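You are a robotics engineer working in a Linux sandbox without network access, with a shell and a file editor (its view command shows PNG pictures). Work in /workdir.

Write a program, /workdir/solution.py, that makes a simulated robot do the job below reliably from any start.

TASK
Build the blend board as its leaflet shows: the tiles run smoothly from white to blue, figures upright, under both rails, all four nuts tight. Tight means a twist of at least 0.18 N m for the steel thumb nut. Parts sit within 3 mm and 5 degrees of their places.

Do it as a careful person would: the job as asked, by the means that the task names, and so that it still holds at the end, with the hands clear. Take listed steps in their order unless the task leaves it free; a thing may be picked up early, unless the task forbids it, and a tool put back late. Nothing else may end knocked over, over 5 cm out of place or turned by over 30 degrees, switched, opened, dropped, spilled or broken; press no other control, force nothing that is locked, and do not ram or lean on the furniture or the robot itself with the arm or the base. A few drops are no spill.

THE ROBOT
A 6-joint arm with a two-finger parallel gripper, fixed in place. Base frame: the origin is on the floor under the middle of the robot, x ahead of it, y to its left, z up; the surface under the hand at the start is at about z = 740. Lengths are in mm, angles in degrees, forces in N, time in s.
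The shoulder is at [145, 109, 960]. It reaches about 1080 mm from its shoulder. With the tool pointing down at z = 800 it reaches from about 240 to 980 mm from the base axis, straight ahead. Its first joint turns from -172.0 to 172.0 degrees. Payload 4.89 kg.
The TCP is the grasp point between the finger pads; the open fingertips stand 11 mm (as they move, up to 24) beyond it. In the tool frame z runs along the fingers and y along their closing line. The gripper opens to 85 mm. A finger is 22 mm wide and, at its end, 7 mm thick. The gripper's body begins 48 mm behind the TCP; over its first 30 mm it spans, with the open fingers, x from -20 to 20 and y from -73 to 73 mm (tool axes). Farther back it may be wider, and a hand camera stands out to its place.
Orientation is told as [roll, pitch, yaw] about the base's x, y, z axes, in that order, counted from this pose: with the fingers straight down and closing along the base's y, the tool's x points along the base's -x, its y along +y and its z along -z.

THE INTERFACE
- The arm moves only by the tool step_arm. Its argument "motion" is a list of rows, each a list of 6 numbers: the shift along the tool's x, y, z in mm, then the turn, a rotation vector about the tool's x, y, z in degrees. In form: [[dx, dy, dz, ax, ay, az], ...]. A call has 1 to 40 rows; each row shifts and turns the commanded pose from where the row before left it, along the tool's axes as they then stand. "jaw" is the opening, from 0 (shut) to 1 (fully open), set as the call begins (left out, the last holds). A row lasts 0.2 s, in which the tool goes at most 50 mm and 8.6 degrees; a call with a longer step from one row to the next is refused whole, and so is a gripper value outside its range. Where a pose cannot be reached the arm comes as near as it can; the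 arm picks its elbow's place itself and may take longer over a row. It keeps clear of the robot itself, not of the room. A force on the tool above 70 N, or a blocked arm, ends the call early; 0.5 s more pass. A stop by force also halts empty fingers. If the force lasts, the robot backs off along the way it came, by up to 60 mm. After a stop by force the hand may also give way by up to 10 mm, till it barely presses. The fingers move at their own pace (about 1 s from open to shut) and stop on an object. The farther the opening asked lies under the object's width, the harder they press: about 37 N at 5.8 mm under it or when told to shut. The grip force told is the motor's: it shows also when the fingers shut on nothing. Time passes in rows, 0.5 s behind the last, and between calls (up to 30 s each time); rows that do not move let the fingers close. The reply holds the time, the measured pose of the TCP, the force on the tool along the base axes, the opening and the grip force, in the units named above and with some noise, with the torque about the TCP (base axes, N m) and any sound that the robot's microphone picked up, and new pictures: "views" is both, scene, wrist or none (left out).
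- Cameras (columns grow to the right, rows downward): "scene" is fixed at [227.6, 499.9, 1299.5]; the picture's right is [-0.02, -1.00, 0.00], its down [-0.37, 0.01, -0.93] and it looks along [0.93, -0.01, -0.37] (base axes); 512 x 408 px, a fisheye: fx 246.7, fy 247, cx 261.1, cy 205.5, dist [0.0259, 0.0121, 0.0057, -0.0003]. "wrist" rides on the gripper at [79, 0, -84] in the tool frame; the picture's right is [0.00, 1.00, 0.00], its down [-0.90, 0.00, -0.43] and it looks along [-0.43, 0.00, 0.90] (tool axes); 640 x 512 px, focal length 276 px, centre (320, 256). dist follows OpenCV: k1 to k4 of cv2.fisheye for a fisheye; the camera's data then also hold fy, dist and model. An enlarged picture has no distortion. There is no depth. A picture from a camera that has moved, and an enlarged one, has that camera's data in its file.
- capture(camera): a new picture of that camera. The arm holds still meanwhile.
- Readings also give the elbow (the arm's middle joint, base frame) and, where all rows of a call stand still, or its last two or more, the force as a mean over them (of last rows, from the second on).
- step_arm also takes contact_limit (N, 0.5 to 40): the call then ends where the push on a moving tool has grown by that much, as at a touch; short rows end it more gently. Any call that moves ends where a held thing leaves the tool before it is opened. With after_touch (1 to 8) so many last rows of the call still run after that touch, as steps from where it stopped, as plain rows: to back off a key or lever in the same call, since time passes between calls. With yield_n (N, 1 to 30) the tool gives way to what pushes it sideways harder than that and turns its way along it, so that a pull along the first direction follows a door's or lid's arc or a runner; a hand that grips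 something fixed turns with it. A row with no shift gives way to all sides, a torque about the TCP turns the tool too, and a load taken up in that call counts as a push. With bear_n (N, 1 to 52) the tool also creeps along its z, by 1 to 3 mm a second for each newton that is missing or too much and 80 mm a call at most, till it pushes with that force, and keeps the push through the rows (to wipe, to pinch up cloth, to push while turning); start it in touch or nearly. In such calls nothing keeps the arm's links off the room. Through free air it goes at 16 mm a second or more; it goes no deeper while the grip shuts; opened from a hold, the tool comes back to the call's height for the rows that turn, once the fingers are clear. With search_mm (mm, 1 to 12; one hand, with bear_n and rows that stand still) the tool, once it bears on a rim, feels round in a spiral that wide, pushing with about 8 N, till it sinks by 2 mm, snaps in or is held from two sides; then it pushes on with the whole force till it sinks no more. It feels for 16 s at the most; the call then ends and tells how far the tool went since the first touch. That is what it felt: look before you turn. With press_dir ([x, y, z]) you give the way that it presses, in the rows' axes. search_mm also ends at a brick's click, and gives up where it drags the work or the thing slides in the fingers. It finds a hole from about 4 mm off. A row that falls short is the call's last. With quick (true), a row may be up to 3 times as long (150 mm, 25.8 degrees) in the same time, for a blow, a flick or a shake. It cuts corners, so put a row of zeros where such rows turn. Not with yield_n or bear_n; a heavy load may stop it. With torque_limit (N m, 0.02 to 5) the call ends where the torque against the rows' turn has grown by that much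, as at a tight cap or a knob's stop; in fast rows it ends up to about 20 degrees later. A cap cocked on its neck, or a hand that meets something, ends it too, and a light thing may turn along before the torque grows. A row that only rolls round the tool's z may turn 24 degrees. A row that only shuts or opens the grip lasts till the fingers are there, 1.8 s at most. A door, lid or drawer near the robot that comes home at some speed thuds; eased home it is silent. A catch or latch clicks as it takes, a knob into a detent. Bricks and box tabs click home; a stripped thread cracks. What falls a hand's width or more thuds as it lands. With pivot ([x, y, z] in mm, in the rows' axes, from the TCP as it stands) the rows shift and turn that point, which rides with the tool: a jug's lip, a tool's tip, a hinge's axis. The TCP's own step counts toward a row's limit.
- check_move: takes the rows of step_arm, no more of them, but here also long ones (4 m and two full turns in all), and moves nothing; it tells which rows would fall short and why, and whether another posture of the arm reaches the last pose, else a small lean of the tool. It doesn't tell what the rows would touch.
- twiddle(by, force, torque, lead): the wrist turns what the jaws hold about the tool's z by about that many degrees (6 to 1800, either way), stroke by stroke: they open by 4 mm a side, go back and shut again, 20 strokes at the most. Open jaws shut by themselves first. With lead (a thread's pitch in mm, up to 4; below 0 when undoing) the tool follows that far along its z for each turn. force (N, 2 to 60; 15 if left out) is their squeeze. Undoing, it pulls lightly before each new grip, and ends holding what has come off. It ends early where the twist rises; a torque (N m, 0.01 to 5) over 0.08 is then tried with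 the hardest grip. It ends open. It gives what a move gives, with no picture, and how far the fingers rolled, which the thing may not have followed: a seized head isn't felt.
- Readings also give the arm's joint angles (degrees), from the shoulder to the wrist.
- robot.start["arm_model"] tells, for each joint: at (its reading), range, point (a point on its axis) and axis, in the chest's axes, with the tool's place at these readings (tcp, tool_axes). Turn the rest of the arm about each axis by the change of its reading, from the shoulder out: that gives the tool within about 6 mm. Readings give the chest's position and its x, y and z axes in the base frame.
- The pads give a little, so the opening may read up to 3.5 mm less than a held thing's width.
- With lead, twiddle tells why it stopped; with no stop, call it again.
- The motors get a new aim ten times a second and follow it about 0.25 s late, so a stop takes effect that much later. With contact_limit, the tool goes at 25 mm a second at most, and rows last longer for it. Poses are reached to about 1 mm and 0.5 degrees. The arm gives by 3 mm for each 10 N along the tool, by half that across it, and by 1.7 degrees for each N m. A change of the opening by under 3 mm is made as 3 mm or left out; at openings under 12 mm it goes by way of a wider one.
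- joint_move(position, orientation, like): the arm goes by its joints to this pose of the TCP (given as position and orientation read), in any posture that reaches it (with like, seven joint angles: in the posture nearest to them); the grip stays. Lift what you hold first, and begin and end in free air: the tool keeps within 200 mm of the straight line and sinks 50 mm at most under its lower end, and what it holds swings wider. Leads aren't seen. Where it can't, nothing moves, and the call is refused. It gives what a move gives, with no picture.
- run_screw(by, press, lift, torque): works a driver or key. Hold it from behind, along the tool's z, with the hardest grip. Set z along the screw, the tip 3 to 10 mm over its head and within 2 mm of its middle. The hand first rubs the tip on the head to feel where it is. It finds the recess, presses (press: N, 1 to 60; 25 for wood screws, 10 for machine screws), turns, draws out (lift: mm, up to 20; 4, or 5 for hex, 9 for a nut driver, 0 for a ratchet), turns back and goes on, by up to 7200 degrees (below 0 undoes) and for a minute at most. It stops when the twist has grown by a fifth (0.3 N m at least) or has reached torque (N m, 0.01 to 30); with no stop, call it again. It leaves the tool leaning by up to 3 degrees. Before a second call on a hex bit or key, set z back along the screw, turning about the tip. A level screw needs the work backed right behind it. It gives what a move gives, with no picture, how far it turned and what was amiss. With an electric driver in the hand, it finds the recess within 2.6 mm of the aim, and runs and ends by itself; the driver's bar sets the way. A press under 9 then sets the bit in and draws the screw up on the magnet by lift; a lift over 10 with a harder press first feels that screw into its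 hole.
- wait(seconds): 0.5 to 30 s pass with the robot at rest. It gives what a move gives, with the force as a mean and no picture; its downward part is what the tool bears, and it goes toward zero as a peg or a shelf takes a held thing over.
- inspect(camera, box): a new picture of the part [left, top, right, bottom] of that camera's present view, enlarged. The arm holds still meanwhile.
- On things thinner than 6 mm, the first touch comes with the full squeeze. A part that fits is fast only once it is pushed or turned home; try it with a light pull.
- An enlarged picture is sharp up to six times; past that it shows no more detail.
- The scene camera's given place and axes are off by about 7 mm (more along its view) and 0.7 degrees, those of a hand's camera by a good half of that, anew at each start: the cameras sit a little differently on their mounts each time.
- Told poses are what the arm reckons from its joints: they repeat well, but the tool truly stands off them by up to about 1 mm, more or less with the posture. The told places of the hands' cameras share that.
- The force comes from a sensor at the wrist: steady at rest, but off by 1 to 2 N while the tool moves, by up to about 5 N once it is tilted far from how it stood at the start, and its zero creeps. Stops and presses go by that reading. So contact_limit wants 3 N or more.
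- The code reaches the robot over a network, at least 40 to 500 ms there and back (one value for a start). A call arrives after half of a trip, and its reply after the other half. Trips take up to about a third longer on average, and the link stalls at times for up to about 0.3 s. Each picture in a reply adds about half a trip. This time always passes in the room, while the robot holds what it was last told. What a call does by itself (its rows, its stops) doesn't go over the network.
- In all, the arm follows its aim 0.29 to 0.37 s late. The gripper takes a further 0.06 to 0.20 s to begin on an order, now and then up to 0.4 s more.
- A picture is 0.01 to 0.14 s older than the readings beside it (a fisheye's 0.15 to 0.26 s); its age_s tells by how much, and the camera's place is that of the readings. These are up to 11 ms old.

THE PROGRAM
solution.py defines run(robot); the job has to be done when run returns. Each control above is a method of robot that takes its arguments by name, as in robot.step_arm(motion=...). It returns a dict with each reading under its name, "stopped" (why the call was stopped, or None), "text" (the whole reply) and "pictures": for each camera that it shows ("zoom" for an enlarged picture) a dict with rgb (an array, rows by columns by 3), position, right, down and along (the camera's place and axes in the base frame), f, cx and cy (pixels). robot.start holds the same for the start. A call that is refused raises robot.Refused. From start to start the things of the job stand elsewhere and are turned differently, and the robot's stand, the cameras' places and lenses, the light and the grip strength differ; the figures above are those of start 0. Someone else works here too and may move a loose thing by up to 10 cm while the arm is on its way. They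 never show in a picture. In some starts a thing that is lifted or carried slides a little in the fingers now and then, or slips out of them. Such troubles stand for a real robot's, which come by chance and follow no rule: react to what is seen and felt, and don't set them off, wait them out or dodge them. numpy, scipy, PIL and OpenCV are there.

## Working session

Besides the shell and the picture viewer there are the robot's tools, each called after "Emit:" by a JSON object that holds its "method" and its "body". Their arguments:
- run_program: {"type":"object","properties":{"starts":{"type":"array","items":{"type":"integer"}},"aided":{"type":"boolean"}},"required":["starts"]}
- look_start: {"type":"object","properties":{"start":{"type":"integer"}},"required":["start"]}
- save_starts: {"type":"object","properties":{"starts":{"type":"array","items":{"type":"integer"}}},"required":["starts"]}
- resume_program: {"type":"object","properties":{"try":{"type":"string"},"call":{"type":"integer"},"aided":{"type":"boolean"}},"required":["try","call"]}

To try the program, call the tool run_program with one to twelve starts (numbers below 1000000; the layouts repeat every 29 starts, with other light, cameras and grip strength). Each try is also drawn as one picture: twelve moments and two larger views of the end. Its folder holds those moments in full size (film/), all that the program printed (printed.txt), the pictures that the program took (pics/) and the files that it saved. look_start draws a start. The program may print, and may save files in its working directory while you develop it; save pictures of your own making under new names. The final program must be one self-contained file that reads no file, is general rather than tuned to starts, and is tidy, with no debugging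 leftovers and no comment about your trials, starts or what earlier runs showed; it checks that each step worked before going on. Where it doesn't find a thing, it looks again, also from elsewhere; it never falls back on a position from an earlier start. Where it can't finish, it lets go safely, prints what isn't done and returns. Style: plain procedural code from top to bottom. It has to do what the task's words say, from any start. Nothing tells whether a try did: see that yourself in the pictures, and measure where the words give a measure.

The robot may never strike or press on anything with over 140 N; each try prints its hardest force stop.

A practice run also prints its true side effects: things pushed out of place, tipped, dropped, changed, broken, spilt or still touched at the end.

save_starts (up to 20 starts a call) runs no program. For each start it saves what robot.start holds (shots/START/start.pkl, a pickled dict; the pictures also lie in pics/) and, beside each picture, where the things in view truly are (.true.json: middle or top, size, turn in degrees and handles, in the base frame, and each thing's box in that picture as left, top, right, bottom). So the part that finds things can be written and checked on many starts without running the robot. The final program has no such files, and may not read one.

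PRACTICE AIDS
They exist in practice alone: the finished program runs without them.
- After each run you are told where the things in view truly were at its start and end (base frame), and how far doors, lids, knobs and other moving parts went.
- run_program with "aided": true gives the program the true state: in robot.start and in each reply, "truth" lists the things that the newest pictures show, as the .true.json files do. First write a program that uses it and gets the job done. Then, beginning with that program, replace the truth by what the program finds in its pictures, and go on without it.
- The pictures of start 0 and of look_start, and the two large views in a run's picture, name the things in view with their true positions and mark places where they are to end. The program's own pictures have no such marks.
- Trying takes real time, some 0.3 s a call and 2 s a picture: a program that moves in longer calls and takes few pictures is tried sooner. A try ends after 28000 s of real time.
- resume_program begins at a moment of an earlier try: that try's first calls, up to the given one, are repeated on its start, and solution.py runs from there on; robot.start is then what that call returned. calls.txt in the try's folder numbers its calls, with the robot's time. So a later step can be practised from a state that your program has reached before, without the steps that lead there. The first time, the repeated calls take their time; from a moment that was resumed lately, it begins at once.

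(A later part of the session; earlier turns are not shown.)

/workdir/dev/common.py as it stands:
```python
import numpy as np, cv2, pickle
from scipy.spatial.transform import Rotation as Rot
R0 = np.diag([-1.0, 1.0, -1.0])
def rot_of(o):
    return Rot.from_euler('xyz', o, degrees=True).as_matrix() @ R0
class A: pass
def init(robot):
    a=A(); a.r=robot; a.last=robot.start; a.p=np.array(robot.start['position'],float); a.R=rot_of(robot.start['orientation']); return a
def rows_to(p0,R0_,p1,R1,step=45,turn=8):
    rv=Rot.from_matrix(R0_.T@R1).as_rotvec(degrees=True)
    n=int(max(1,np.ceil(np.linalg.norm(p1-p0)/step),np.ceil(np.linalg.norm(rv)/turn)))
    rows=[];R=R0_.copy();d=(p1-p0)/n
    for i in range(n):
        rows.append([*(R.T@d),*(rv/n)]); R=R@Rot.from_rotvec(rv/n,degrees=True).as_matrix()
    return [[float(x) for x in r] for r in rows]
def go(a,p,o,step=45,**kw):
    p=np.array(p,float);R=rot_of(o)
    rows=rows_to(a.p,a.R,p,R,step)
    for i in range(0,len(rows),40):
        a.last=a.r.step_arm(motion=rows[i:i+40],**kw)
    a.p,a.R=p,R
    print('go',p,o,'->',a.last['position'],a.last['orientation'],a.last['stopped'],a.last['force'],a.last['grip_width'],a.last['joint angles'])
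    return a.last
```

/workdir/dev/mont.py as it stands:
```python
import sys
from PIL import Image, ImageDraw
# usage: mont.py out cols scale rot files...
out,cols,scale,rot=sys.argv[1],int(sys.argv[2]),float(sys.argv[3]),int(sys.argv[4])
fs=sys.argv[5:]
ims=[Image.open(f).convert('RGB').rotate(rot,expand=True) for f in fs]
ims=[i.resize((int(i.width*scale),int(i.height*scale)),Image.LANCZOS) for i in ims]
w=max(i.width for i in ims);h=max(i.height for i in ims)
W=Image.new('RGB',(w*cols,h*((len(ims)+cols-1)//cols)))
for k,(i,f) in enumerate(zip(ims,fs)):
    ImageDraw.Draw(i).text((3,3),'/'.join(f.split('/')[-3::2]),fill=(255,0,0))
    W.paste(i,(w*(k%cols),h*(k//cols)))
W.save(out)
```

View /tmp/a.png

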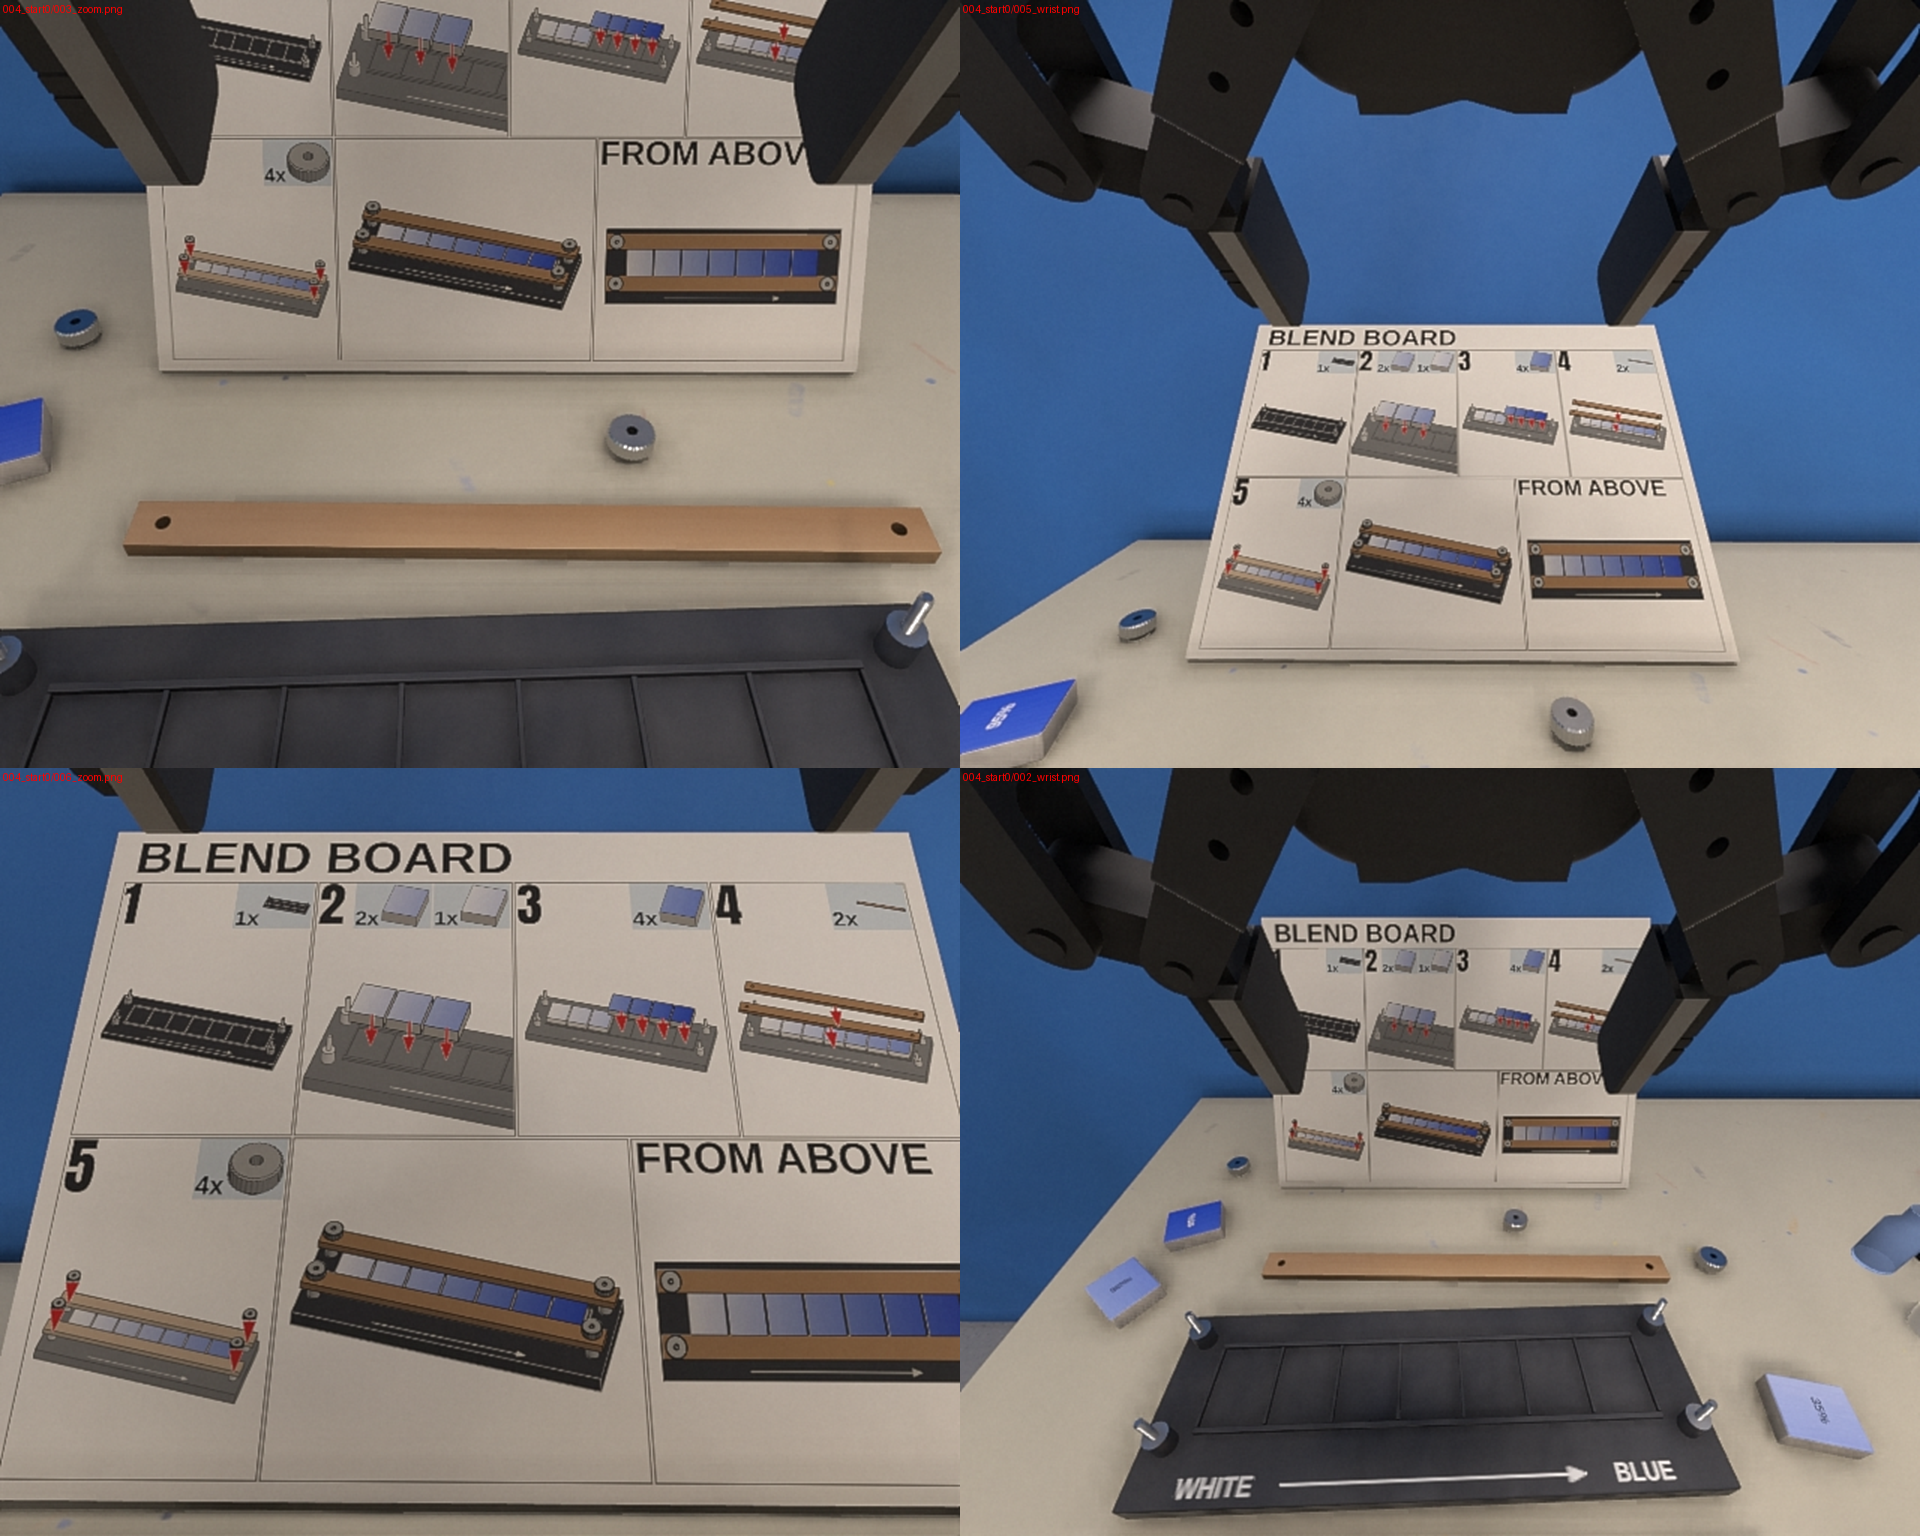

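View /tmp/b.png

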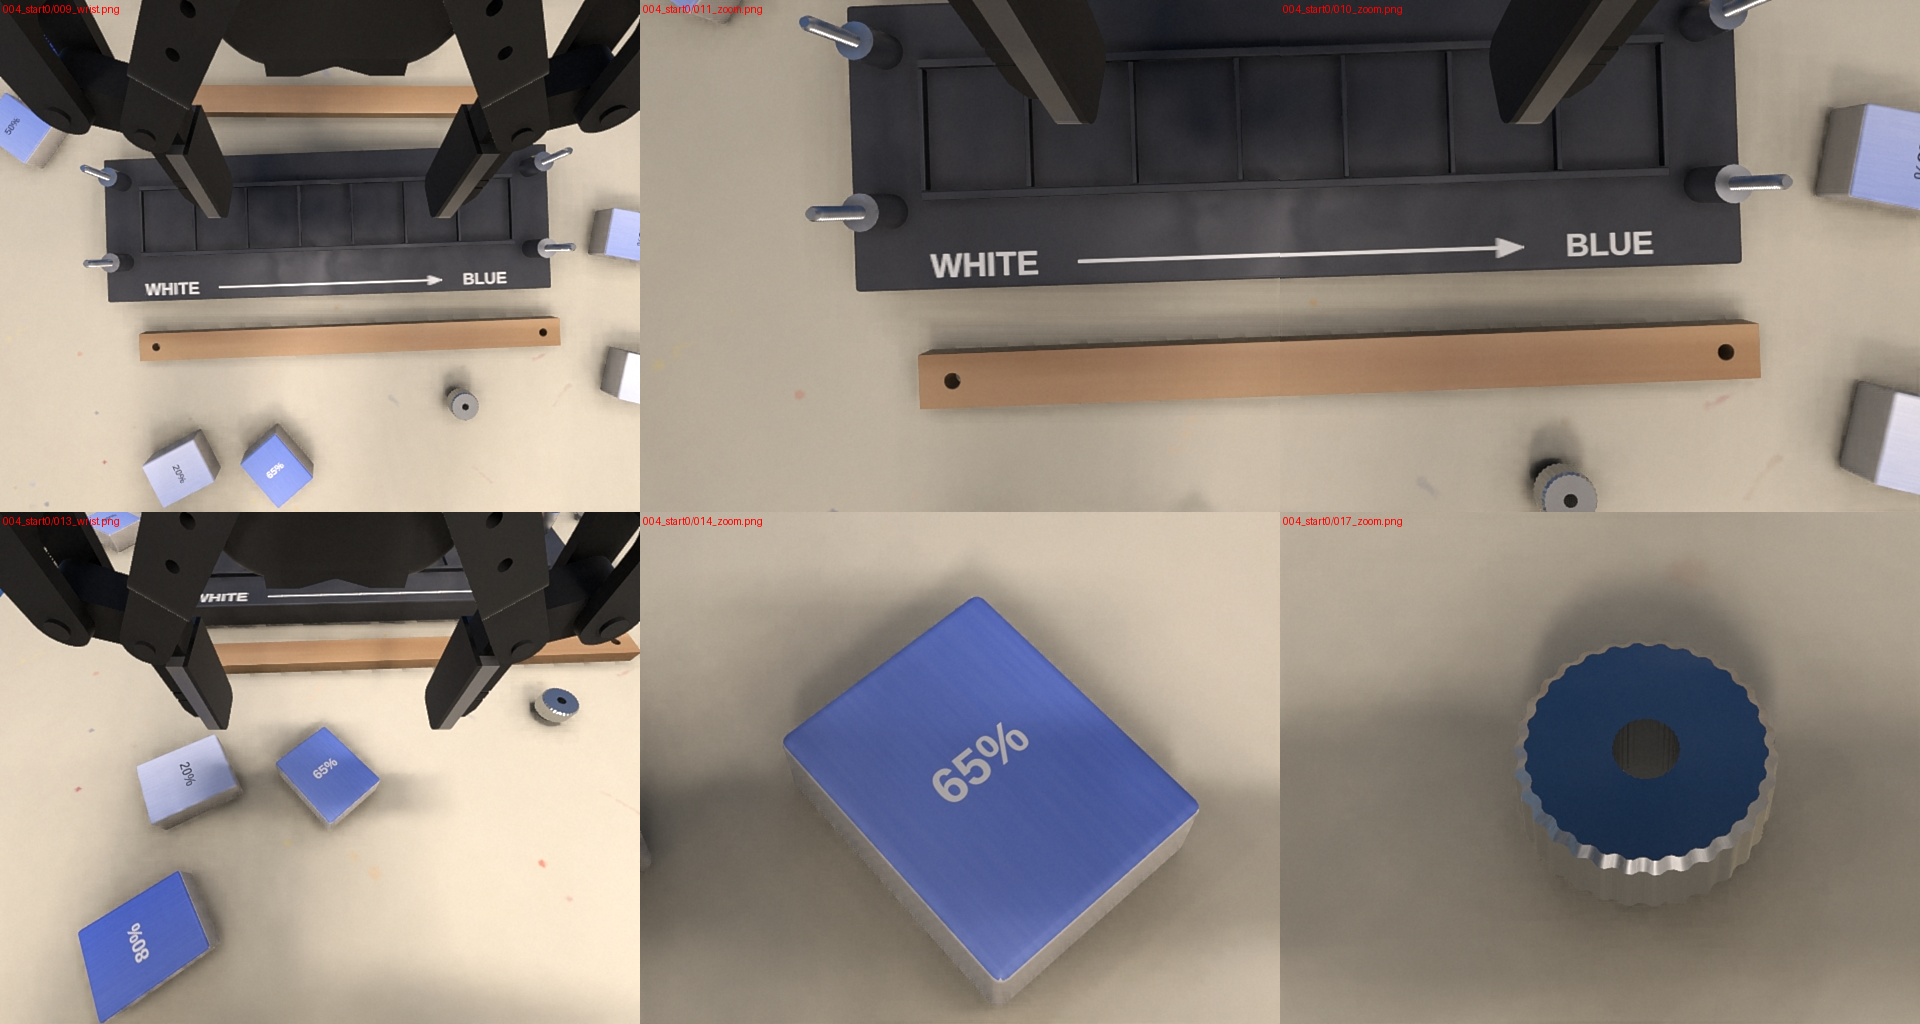

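```bash
cd /workdir; cat > dev/lay.py <<'EOF'
import json,pickle,numpy as np,sys
sys.path.insert(0,'/workdir/dev')
from common import *
for s in list(range(31))+[40]:
    d=pickle.load(open(f'shots/{s}/start.pkl','rb'))
    T={}
    for c in ['scene','wrist']:
        for t in json.load(open(f'shots/{s}/pics/000_{c}.true.json'))['things']:
            T[(t['name'],tuple(t['centre']))]=t
    T=list(T.values())
    b=[t for t in T if t['name']=='blend board']
    if not b: print(s,'no board');continue
    b=b[0]; a=np.radians(b['yaw']); M=np.array([[np.cos(a),np.sin(a)],[-np.sin(a),np.cos(a)]])
    def rad(n): return sorted([int(np.hypot(t['centre'][0]-60,t['centre'][1])) for t in T if t['name']==n])
    P=np.array([M@(np.array(t['centre'][:2])-b['centre'][:2]) for t in T if t['name'] in('canvas tile','steel thumb nut')])
    w=d['pictures']['wrist'];R=rot_of(d['orientation'])
    print(s,[int(x) for x in b['centre'][:2]],int(b['yaw']),'tiles',len(rad('canvas tile')),rad('canvas tile')[-2:],'nuts',len(rad('steel thumb nut')),rad('steel thumb nut')[-2:],'rails',rad('clamp rail'),P.min(0).round(),P.max(0).round(), (R.T@(w['position']-d['position'])).round(1) if s<5 else '')
EOF
python3 dev/lay.py
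cat dev/common.py > solution.py; cat >> solution.py <<'EOF'
def settle(a,n=2):
    a.last=a.r.step_arm(motion=[[0]*6]*n,views='wrist')
    print('   settled',a.last['position'],a.last['orientation'])
    return a.last['pictures']['wrist']
def zoom(a,pic,P,k):
    d=np.array(P,float)-pic['position']; z=d@pic['along']; u=pic['cx']+pic['f']*(d@pic['right'])/z; v=pic['cy']+pic['f']*(d@pic['down'])/z
    w,h=640/k,512/k
    l=int(np.clip(u-w/2,0,640-w));t=int(np.clip(v-h/2,0,512-h))
    return a.r.inspect(camera='wrist',box=[l,t,int(l+w),int(t+h)])
def run(robot):
    a=init(robot)
    T=robot.start['truth']
    b=[t for t in T if t['name']=='blend board'][0]
    an=np.radians(b['yaw']); ex=np.array([np.cos(an),np.sin(an),0]); ey=np.array([-np.sin(an),np.cos(an),0]); c=np.array([*b['centre'][:2],740.])
    B=lambda x,y,z:c+ex*x+ey*y+[0,0,z]
    go(a,B(0,60,200),[0,0,0]); p=settle(a)
    for x in (-150,-50,50,150): zoom(a,p,B(x,0,16),4)
    robot.inspect(camera='scene',box=[150,150,400,350])
    go(a,B(0,0,200),[0,0,90]); p=settle(a)
    robot.inspect(camera='scene',box=[150,150,400,350])
    go(a,B(0,-60,200),[0,0,150]); p=settle(a)
    go(a,B(0,0,200),[0,0,45]); p=settle(a)
    go(a,B(0,0,200),[0,0,-45]); p=settle(a)
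    go(a,B(0,0,200),[0,0,-90]); p=settle(a)
    go(a,B(0,-60,200),[0,0,-170]); p=settle(a)
    go(a,B(-140,0,75),[0,0,-90]); p=settle(a); zoom(a,p,B(-160,0,16),2);zoom(a,p,B(-183,-25,45),4)
    go(a,B(0,0,75),[0,0,-90]); p=settle(a); zoom(a,p,B(-50,0,16),2)
    go(a,B(0,0,320),[0,0,0]); p=settle(a)
    go(a,B(0,-150,200),[0,-25,0]); p=settle(a)
    go(a,B(0,0,160),[0,25,0]); p=settle(a)
    go(a,B(140,0,75),[0,0,90]); p=settle(a); zoom(a,p,B(160,0,16),2);zoom(a,p,B(183,-25,45),4)
    for d in ([.2,0,0],[.2,0,0],[.2,0,0],[-.2,0,0],[-.2,0,0],[-.2,0,0],[0,.3,0],[0,.3,0],[0,.3,0],[0,-.3,0],[0,-.3,0],[0,-.3,0],[0,0,10],[0,0,-10],[0,0,0],[0,0,0]):
        go(a,a.p+d,[0,0,90])
    for y in (90.2,90.4,90.2,90,89.8): go(a,a.p,[0,0,y])
EOF
```

```text
0 [801, 12] -88 tiles 7 [882, 949] nuts 4 [920, 1039] rails [633, 860] [-284. -313.] [290. 273.] [ 80.    0.5 -83.6]
1 [832, -62] -91 tiles 7 [931, 955] nuts 4 [704, 838] rails [635, 907] [-344. -260.] [340. 146.] [ 76.8  -0.9 -84.6]
2 [756, -141] -91 tiles 7 [813, 823] nuts 4 [598, 856] rails [604, 817] [-389. -274.] [328.  77.] [ 76.2  -1.3 -84.5]
3 [771, -53] -91 tiles 7 [825, 829] nuts 4 [515, 830] rails [592, 839] [-404. -264.] [334.  64.] [ 77.9   0.7 -84.6]
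4 [768, -50] -89 tiles 7 [828, 878] nuts 4 [895, 898] rails [595, 822] [-325. -308.] [299. 168.] [ 75.9   0.2 -84.6]
5 [866, -44] -95 tiles 7 [954, 1007] nuts 4 [750, 880] rails [695, 936] [-314. -290.] [337. 176.] 
6 [813, -60] -90 tiles 7 [992, 1027] nuts 4 [622, 693] rails [639, 851] [-322. -245.] [335. 225.] 
7 [818, -115] -95 tiles 7 [857, 924] nuts 4 [846, 919] rails [669, 886] [-336. -265.] [296. 113.] 
8 [763, -14] -92 tiles 7 [893, 987] nuts 4 [673, 756] rails [477, 832] [-371. -214.] [351. 215.] 
9 [804, -26] -90 tiles 7 [937, 1008] nuts 3 [752, 912] rails [599, 872] [-366. -314.] [339. 222.] 
10 [863, -60] -90 tiles 7 [883, 917] nuts 4 [815, 962] rails [663, 921] [-309. -257.] [357. 139.] 
11 [782, -241] -136 tiles 7 [956, 1043] nuts 2 [881, 896] rails [677, 872] [-365. -307.] [331. 174.] 
12 [860, -72] -94 tiles 7 [896, 930] nuts 3 [617, 785] rails [691, 923] [-344. -231.] [298.  73.] 
13 [850, -105] -85 tiles 7 [808, 978] nuts 4 [882, 1047] rails [660, 932] [-354. -377.] [334. 190.] 
14 [717, -305] -136 tiles 7 [845, 969] nuts 4 [659, 705] rails [630, 825] [-367. -305.] [334. 162.] 
15 [857, -167] -91 tiles 7 [953, 956] nuts 4 [702, 789] rails [708, 925] [-361. -230.] [348. 134.] 
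16 [847, -19] -90 tiles 7 [997, 1008] nuts 4 [885, 924] rails [690, 914] [-317. -243.] [304. 189.] 
17 [658, -137] -93 tiles 7 [843, 886] nuts 4 [613, 696] rails [515, 731] [-316. -330.] [358. 231.] 
18 [813, 38] -96 tiles 7 [877, 985] nuts 4 [603, 830] rails [641, 899] [-288. -356.] [320. 154.] 
19 [857, -121] -84 tiles 7 [989, 1012] nuts 4 [804, 991] rails [686, 926] [-360. -209.] [285. 226.] 
20 [815, -39] -90 tiles 7 [942, 1001] nuts 4 [867, 1026] rails [578, 873] [-313. -322.] [367. 258.] 
21 [831, -16] -91 tiles 7 [900, 967] nuts 3 [531, 779] rails [634, 878] [-331. -308.] [342. 142.] 
22 [850, -163] -89 tiles 7 [856, 877] nuts 4 [755, 969] rails [659, 935] [-369. -327.] [269.  85.] 
23 [785, -78] -90 tiles 7 [851, 939] nuts 4 [819, 917] rails [618, 822] [-323. -298.] [339. 171.] 
24 [860, 31] -92 tiles 7 [933, 1047] nuts 1 [674] rails [692, 941] [-327. -233.] [310. 187.] 
25 [653, 238] -88 tiles 7 [790, 892] nuts 4 [854, 897] rails [545, 722] [-341. -198.] [366. 296.] 
26 [661, 274] -44 tiles 7 [736, 839] nuts 3 [438, 594] rails [545, 774] [-353. -258.] [280. 225.] 
27 [823, -20] -93 tiles 7 [822, 956] nuts 3 [676, 730] rails [642, 899] [-370. -250.] [359. 110.] 
28 [860, -63] -91 tiles 7 [969, 987] nuts 4 [588, 912] rails [691, 931] [-342. -266.] [360. 144.] 
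29 [801, 12] -88 tiles 7 [882, 949] nuts 4 [920, 1039] rails [633, 860] [-284. -313.] [290. 273.] 
30 [832, -62] -91 tiles 7 [931, 955] nuts 4 [704, 838] rails [635, 907] [-344. -260.] [340. 146.] 
40 [782, -241] -136 tiles 7 [956, 1043] nuts 3 [723, 881] rails [677, 872] [-312. -307.] [331. 174.] 
```

Emit:
{"method": "run_program", "body": {"starts": [2], "aided": true}}

```text
start 2: the program ran to its end; ended at 70 s after 58 calls; force stops 0; side effects: none; picture: runs/005_start2/film.png
truly, at the start (base frame, mm): blend board middle [756.0, -141.0, 772.0], turned -91.0 degrees; canvas tile middle [781.0, -397.0, 749.0], turned -180.0 degrees; canvas tile middle [797.0, 145.0, 749.0], turned 7.0 degrees; canvas tile middle [505.0, -231.0, 749.0], turned -32.0 degrees; canvas tile middle [727.0, 157.0, 749.0], turned -15.0 degrees; canvas tile middle [614.0, -407.0, 749.0], turned 92.0 degrees; canvas tile middle [840.0, 232.0, 749.0], turned -132.0 degrees; canvas tile middle [598.0, 136.0, 749.0], turned -22.0 degrees; clamp rail middle [855.0, -192.0, 745.0], turned -90.0 degrees; clamp rail middle [651.0, -126.0, 745.0], turned -91.0 degrees; steel thumb nut middle [603.0, 251.0, 747.0], turned 143.0 degrees; steel thumb nut middle [595.0, -12.0, 747.0], turned -151.0 degrees; steel thumb nut middle [777.0, -469.0, 747.0], turned -59.0 degrees; steel thumb nut middle [479.0, -304.0, 747.0], turned -36.0 degrees
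truly, at the end (base frame, mm): blend board middle [756.0, -141.0, 772.0], turned -91.0 degrees; canvas tile middle [781.0, -397.0, 749.0], turned -180.0 degrees; canvas tile middle [505.0, -231.0, 749.0], turned -32.0 degrees; canvas tile middle [614.0, -407.0, 749.0], turned 92.0 degrees; canvas tile middle [598.0, 136.0, 749.0], turned -22.0 degrees; clamp rail middle [855.0, -192.0, 745.0], turned -90.0 degrees; clamp rail middle [651.0, -126.0, 745.0], turned -91.0 degrees; steel thumb nut middle [595.0, -12.0, 747.0], turned -151.0 degrees; steel thumb nut middle [777.0, -469.0, 747.0], turned -59.0 degrees; steel thumb nut middle [479.0, -304.0, 747.0], turned -36.0 degrees; white pot lid middle [731.0, -536.0, 746.0], turned -90.0 degrees; small retarder jar middle [807.0, -536.0, 771.0], turned -90.0 degrees; blend board leaflet middle [1025.0, -183.0, 873.0], turned -94.0 degrees; small mist bottle middle [883.0, -536.0, 777.0], turned -90.0 degrees; small jar lid middle [883.0, -608.0, 746.0], turned -90.0 degrees; rinse cup middle [883.0, -680.0, 773.0], turned -90.0 degrees
, 76.2, 121.4, 90.1, -122.5]
go [ 753.5566631  -280.37867732  815.        ] [0, 0, 90] -> [753.6, -281.0, 815.2] [-0.1, 0.2, 90.1] None [0.0, 0.0, -0.2] 85.1 [-32.3, 45.0, 0.0, 76.2, 121.4, 90.1, -122.5]
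go [ 753.5566631  -280.07867732  815.        ] [0, 0, 90] -> [753.4, -279.8, 815.1] [-0.1, 0.2, 90.2] None [0.1, -0.3, -0.5] 85.1 [-32.3, 45.0, 0.0, 76.4, 121.5, 90.1, -122.4]
go [ 753.5566631  -280.37867732  815.        ] [0, 0, 90] -> [753.3, -280.1, 815.0] [-0.1, 0.2, 90.2] None [0.2, -0.4, -0.2] 85.1 [-32.3, 45.0, 0.0, 76.4, 121.5, 90.1, -122.4]
go [ 753.5566631  -280.67867732  815.        ] [0, 0, 90] -> [753.6, -281.2, 815.0] [-0.1, 0.2, 90.2] None [0.0, -0.4, 0.0] 85.1 [-32.4, 45.1, 0.0, 76.2, 121.4, 90.1, -122.5]
go [ 753.5566631  -280.97867732  815.        ] [0, 0, 90] -> [753.6, -281.2, 814.9] [-0.1, 0.2, 90.2] None [0.0, -0.3, -0.1] 85.1 [-32.4, 45.1, 0.0, 76.2, 121.4, 90.1, -122.5]
go [ 753.5566631  -280.97867732  825.        ] [0, 0, 90] -> [753.4, -281.3, 825.1] [-0.1, 0.2, 90.2] None [-0.5, -0.4, -0.4] 85.1 [-32.4, 44.3, 0.0, 75.9, 120.4, 90.1, -122.5]
go [ 753.5566631  -280.97867732  815.        ] [0, 0, 90] -> [753.6, -281.3, 814.7] [0.0, 0.2, 90.2] None [0.0, -0.6, -0.3] 85.1 [-32.4, 45.1, 0.0, 76.2, 121.4, 90.1, -122.5]
go [ 753.5566631  -280.97867732  815.        ] [0, 0, 90] -> [753.6, -281.3, 814.9] [-0.1, 0.2, 90.2] None [-0.3, -0.7, 0.3] 85.1 [-32.4, 45.0, 0.0, 76.2, 121.4, 90.1, -122.5]
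go [ 753.5566631  -280.97867732  815.        ] [0, 0, 90] -> [753.6, -281.3, 814.9] [-0.1, 0.2, 90.2] None [0.0, -0.4, 0.1] 85.1 [-32.4, 45.0, 0.0, 76.2, 121.4, 90.1, -122.5]
go [ 753.5566631  -280.97867732  815.        ] [0, 0, 90.2] -> [753.6, -281.3, 814.9] [-0.1, 0.2, 90.2] None [-0.2, -0.2, 0.0] 85.1 [-32.4, 45.0, 0.0, 76.2, 121.4, 90.1, -122.5]
go [ 753.5566631  -280.97867732  815.        ] [0, 0, 90.4] -> [753.6, -281.3, 814.9] [-0.1, 0.2, 90.2] None [-0.4, -0.4, -0.1] 85.1 [-32.4, 45.0, 0.0, 76.2, 121.4, 90.1, -122.5]
go [ 753.5566631  -280.97867732  815.        ] [0, 0, 90.2] -> [753.6, -281.4, 814.9] [-0.1, 0.2, 90.2] None [-0.4, -0.5, 0.0] 85.1 [-32.4, 45.0, 0.0, 76.2, 121.4, 90.1, -122.5]
go [ 753.5566631  -280.97867732  815.        ] [0, 0, 90] -> [753.6, -281.3, 814.9] [-0.1, 0.2, 90.2] None [-0.2, -0.5, 0.1] 85.1 [-32.4, 45.0, 0.0, 76.2, 121.4, 90.1, -122.5]
go [ 753.5566631  -280.97867732  815.        ] [0, 0, 89.8] -> [753.6, -281.3, 814.9] [-0.1, 0.2, 89.6] None [-0.1, -0.6, -0.2] 85.1 [-32.4, 45.0, 0.0, 76.2, 121.4, 90.1, -122.0]
```

```bash
cd /workdir; cut -c1-170 runs/005_start2/printed.txt | sed 's/None.*85\.[0-9]//' | head -40; P=runs/005_start2/pics; ls $P | grep png | tr '\n' ' '
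```

```text
go [ 815.99086171 -142.04714439  940.        ] [0, 0, 0] -> [815.9, -141.9, 940.0] [0.0, 0.2, 0.0]  [-20.6, 41.0, 0.0, 63.5, 104.3, 90.0, -20.
   settled [815.7, -141.9, 940.4] [0.0, 0.0, 0.0]
go [ 756. -141.  940.] [0, 0, 90] -> [756.6, -141.3, 940.1] [-0.1, -0.1, 90.0]  [-22.4, 32.7, 0.0, 77.5, 110.3, 89.8, -112.4]
   settled [756.6, -141.2, 940.0] [-0.1, -0.1, 89.9]
go [ 696.00913829 -139.95285561  940.        ] [0, 0, 150] -> [696.3, -139.5, 940.2] [-0.2, 0.1, 150.0]  [-24.3, 25.1, 0.0, 89.4, 114.6, 89.8,
   settled [696.4, -139.5, 940.2] [-0.1, 0.0, 150.2]
go [ 756. -141.  940.] [0, 0, 45] -> [755.9, -140.7, 940.3] [0.1, 0.1, 45.1]  [-22.3, 32.8, 0.0, 77.4, 110.0, 90.0, -67.4]
   settled [755.9, -140.8, 940.4] [0.1, 0.1, 45.2]
go [ 756. -141.  940.] [0, 0, -45] -> [756.0, -140.8, 940.4] [0.1, 0.0, -44.9]  [-22.3, 32.7, 0.0, 77.5, 110.2, 89.9, 22.6]
   settled [756.0, -140.8, 940.4] [0.1, 0.0, -44.8]
go [ 756. -141.  940.] [0, 0, -90] -> [756.0, -140.9, 940.4] [0.0, 0.1, -90.1]  [-22.3, 32.7, 0.0, 77.5, 110.2, 89.9, 67.7]
   settled [756.0, -140.9, 940.4] [0.0, 0.1, -90.0]
go [ 696.00913829 -139.95285561  940.        ] [0, 0, -170] -> [696.1, -139.9, 939.6] [0.2, -0.1, -169.9]  [-24.2, 25.1, 0.0, 89.4, 114.6, 90.2,
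   settled [696.1, -140.0, 940.0] [0.2, 0.0, -170.0]
go [758.4433369   -1.02132268 815.        ] [0, 0, -90] -> [758.2, -0.8, 815.0] [0.0, -0.2, -89.9]  [-11.1, 39.3, 0.0, 87.0, 126.3, 90.1, 78.8]
   settled [758.1, -1.0, 815.3] [0.2, -0.2, -90.0]
go [ 756. -141.  815.] [0, 0, -90] -> [756.3, -141.1, 814.3] [0.2, 0.0, -90.0]  [-22.3, 40.6, 0.0, 84.6, 125.4, 90.0, 67.7]
   settled [756.3, -140.8, 814.6] [0.2, -0.2, -90.0]
go [ 756. -141. 1060.] [0, 0, 0] -> [756.3, -140.8, 1060.1] [0.1, -0.1, 0.1]  [-22.4, 29.0, 0.0, 65.3, 94.4, 89.9, -22.4]
   settled [756.3, -140.8, 1059.8] [0.1, -0.1, -0.1]
go [ 606.02284573 -138.38213903  940.        ] [0, -25, 0] -> [605.8, -138.0, 940.0] [-0.2, -25.2, 0.2]  [-34.0, 7.6, 0.0, 123.7, 152.6, 76.4, 
   settled [606.2, -137.9, 939.9] [-0.2, -25.0, 0.1]
go [ 756. -141.  900.] [0, 25, 0] -> [756.1, -140.8, 899.8] [0.0, 24.9, -0.1]  [-19.5, 49.5, 0.0, 51.7, 77.6, 98.1, -17.7]
   settled [756.2, -141.0, 899.7] [0.1, 24.9, -0.1]
go [ 753.5566631  -280.97867732  815.        ] [0, 0, 90] -> [753.8, -281.1, 815.1] [-0.1, 0.1, 90.3]  [-32.3, 45.1, 0.0, 76.2, 121.4, 90.1, -1
   settled [753.6, -281.0, 815.2] [-0.1, 0.2, 90.1]
go [ 753.7566631  -280.97867732  815.        ] [0, 0, 90] -> [753.6, -281.0, 815.2] [-0.1, 0.2, 90.1]  [-32.3, 45.0, 0.0, 76.2, 121.4, 90.1, -1
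go [ 753.9566631  -280.97867732  815.        ] [0, 0, 90] -> [753.6, -281.0, 815.2] [-0.1, 0.2, 90.1]  [-32.3, 45.0, 0.0, 76.2, 121.4, 90.1, -122
go [ 754.1566631  -280.97867732  815.        ] [0, 0, 90] -> [753.6, -281.0, 815.2] [-0.1, 0.2, 90.1]  [-32.3, 45.0, 0.0, 76.2, 121.4, 90.1, -1
go [ 753.9566631  -280.97867732  815.        ] [0, 0, 90] -> [753.6, -281.0, 815.2] [-0.1, 0.2, 90.1]  [-32.3, 45.0, 0.0, 76.2, 121.4, 90.1, -1
go [ 753.7566631  -280.97867732  815.        ] [0, 0, 90] -> [753.6, -281.0, 815.2] [-0.1, 0.2, 90.1]  [-32.3, 45.0, 0.0, 76.2, 121.4, 90.1, -12
go [ 753.5566631  -280.97867732  815.        ] [0, 0, 90] -> [753.6, -281.0, 815.2] [-0.1, 0.2, 90.1]  [-32.3, 45.0, 0.0, 76.2, 121.4, 90.1, -1
go [ 753.5566631  -280.67867732  815.        ] [0, 0, 90] -> [753.6, -281.0, 815.2] [-0.1, 0.2, 90.1]  [-32.3, 45.0, 0.0, 76.2, 121.4, 90.1, -1
go [ 753.5566631  -280.37867732  815.        ] [0, 0, 90] -> [753.6, -281.0, 815.2] [-0.1, 0.2, 90.1]  [-32.3, 45.0, 0.0, 76.2, 121.4, 90.1, -12
go [ 753.5566631  -280.07867732  815.        ] [0, 0, 90] -> [753.4, -279.8, 815.1] [-0.1, 0.2, 90.2]  [-32.3, 45.0, 0.0, 76.4, 121.5, 90.1, -1
go [ 753.5566631  -280.37867732  815.        ] [0, 0, 90] -> [753.3, -280.1, 815.0] [-0.1, 0.2, 90.2]  [-32.3, 45.0, 0.0, 76.4, 121.5, 90.1, -1
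go [ 753.5566631  -280.67867732  815.        ] [0, 0, 90] -> [753.6, -281.2, 815.0] [-0.1, 0.2, 90.2]  [-32.4, 45.1, 0.0, 76.2, 121.4, 90.1, -12
go [ 753.5566631  -280.97867732  815.        ] [0, 0, 90] -> [753.6, -281.2, 814.9] [-0.1, 0.2, 90.2]  [-32.4, 45.1, 0.0, 76.2, 121.4, 90.1, -1
go [ 753.5566631  -280.97867732  825.        ] [0, 0, 90] -> [753.4, -281.3, 825.1] [-0.1, 0.2, 90.2]  [-32.4, 44.3, 0.0, 75.9, 120.4, 90.1, -
go [ 753.5566631  -280.97867732  815.        ] [0, 0, 90] -> [753.6, -281.3, 814.7] [0.0, 0.2, 90.2]  [-32.4, 45.1, 0.0, 76.2, 121.4, 90.1, -12
000_scene.png 000_wrist.png 002_wrist.png 003_zoom.png 004_zoom.png 005_zoom.png 006_zoom.png 007_zoom.png 010_wrist.png 011_zoom.png 013_wrist.png 016_wrist.png 018_wrist.png 021_wrist.png 024_wrist.png 026_wrist.png 028_zoom.png 029_zoom.png 031_wrist.png 032_zoom.png 035_wrist.png 037_wrist.png 040_wrist.png 042_wrist.png 044_zoom.png 045_zoom.png 
```

```bash
cd /workdir; P=runs/005_start2/pics; python3 dev/mont.py /tmp/a.png 3 1 0 $P/007_zoom.png $P/011_zoom.png $P/003_zoom.png $P/026_wrist.png $P/028_zoom.png $P/029_zoom.png $P/032_zoom.png $P/044_zoom.png $P/045_zoom.png
```

```text
(no output)
```

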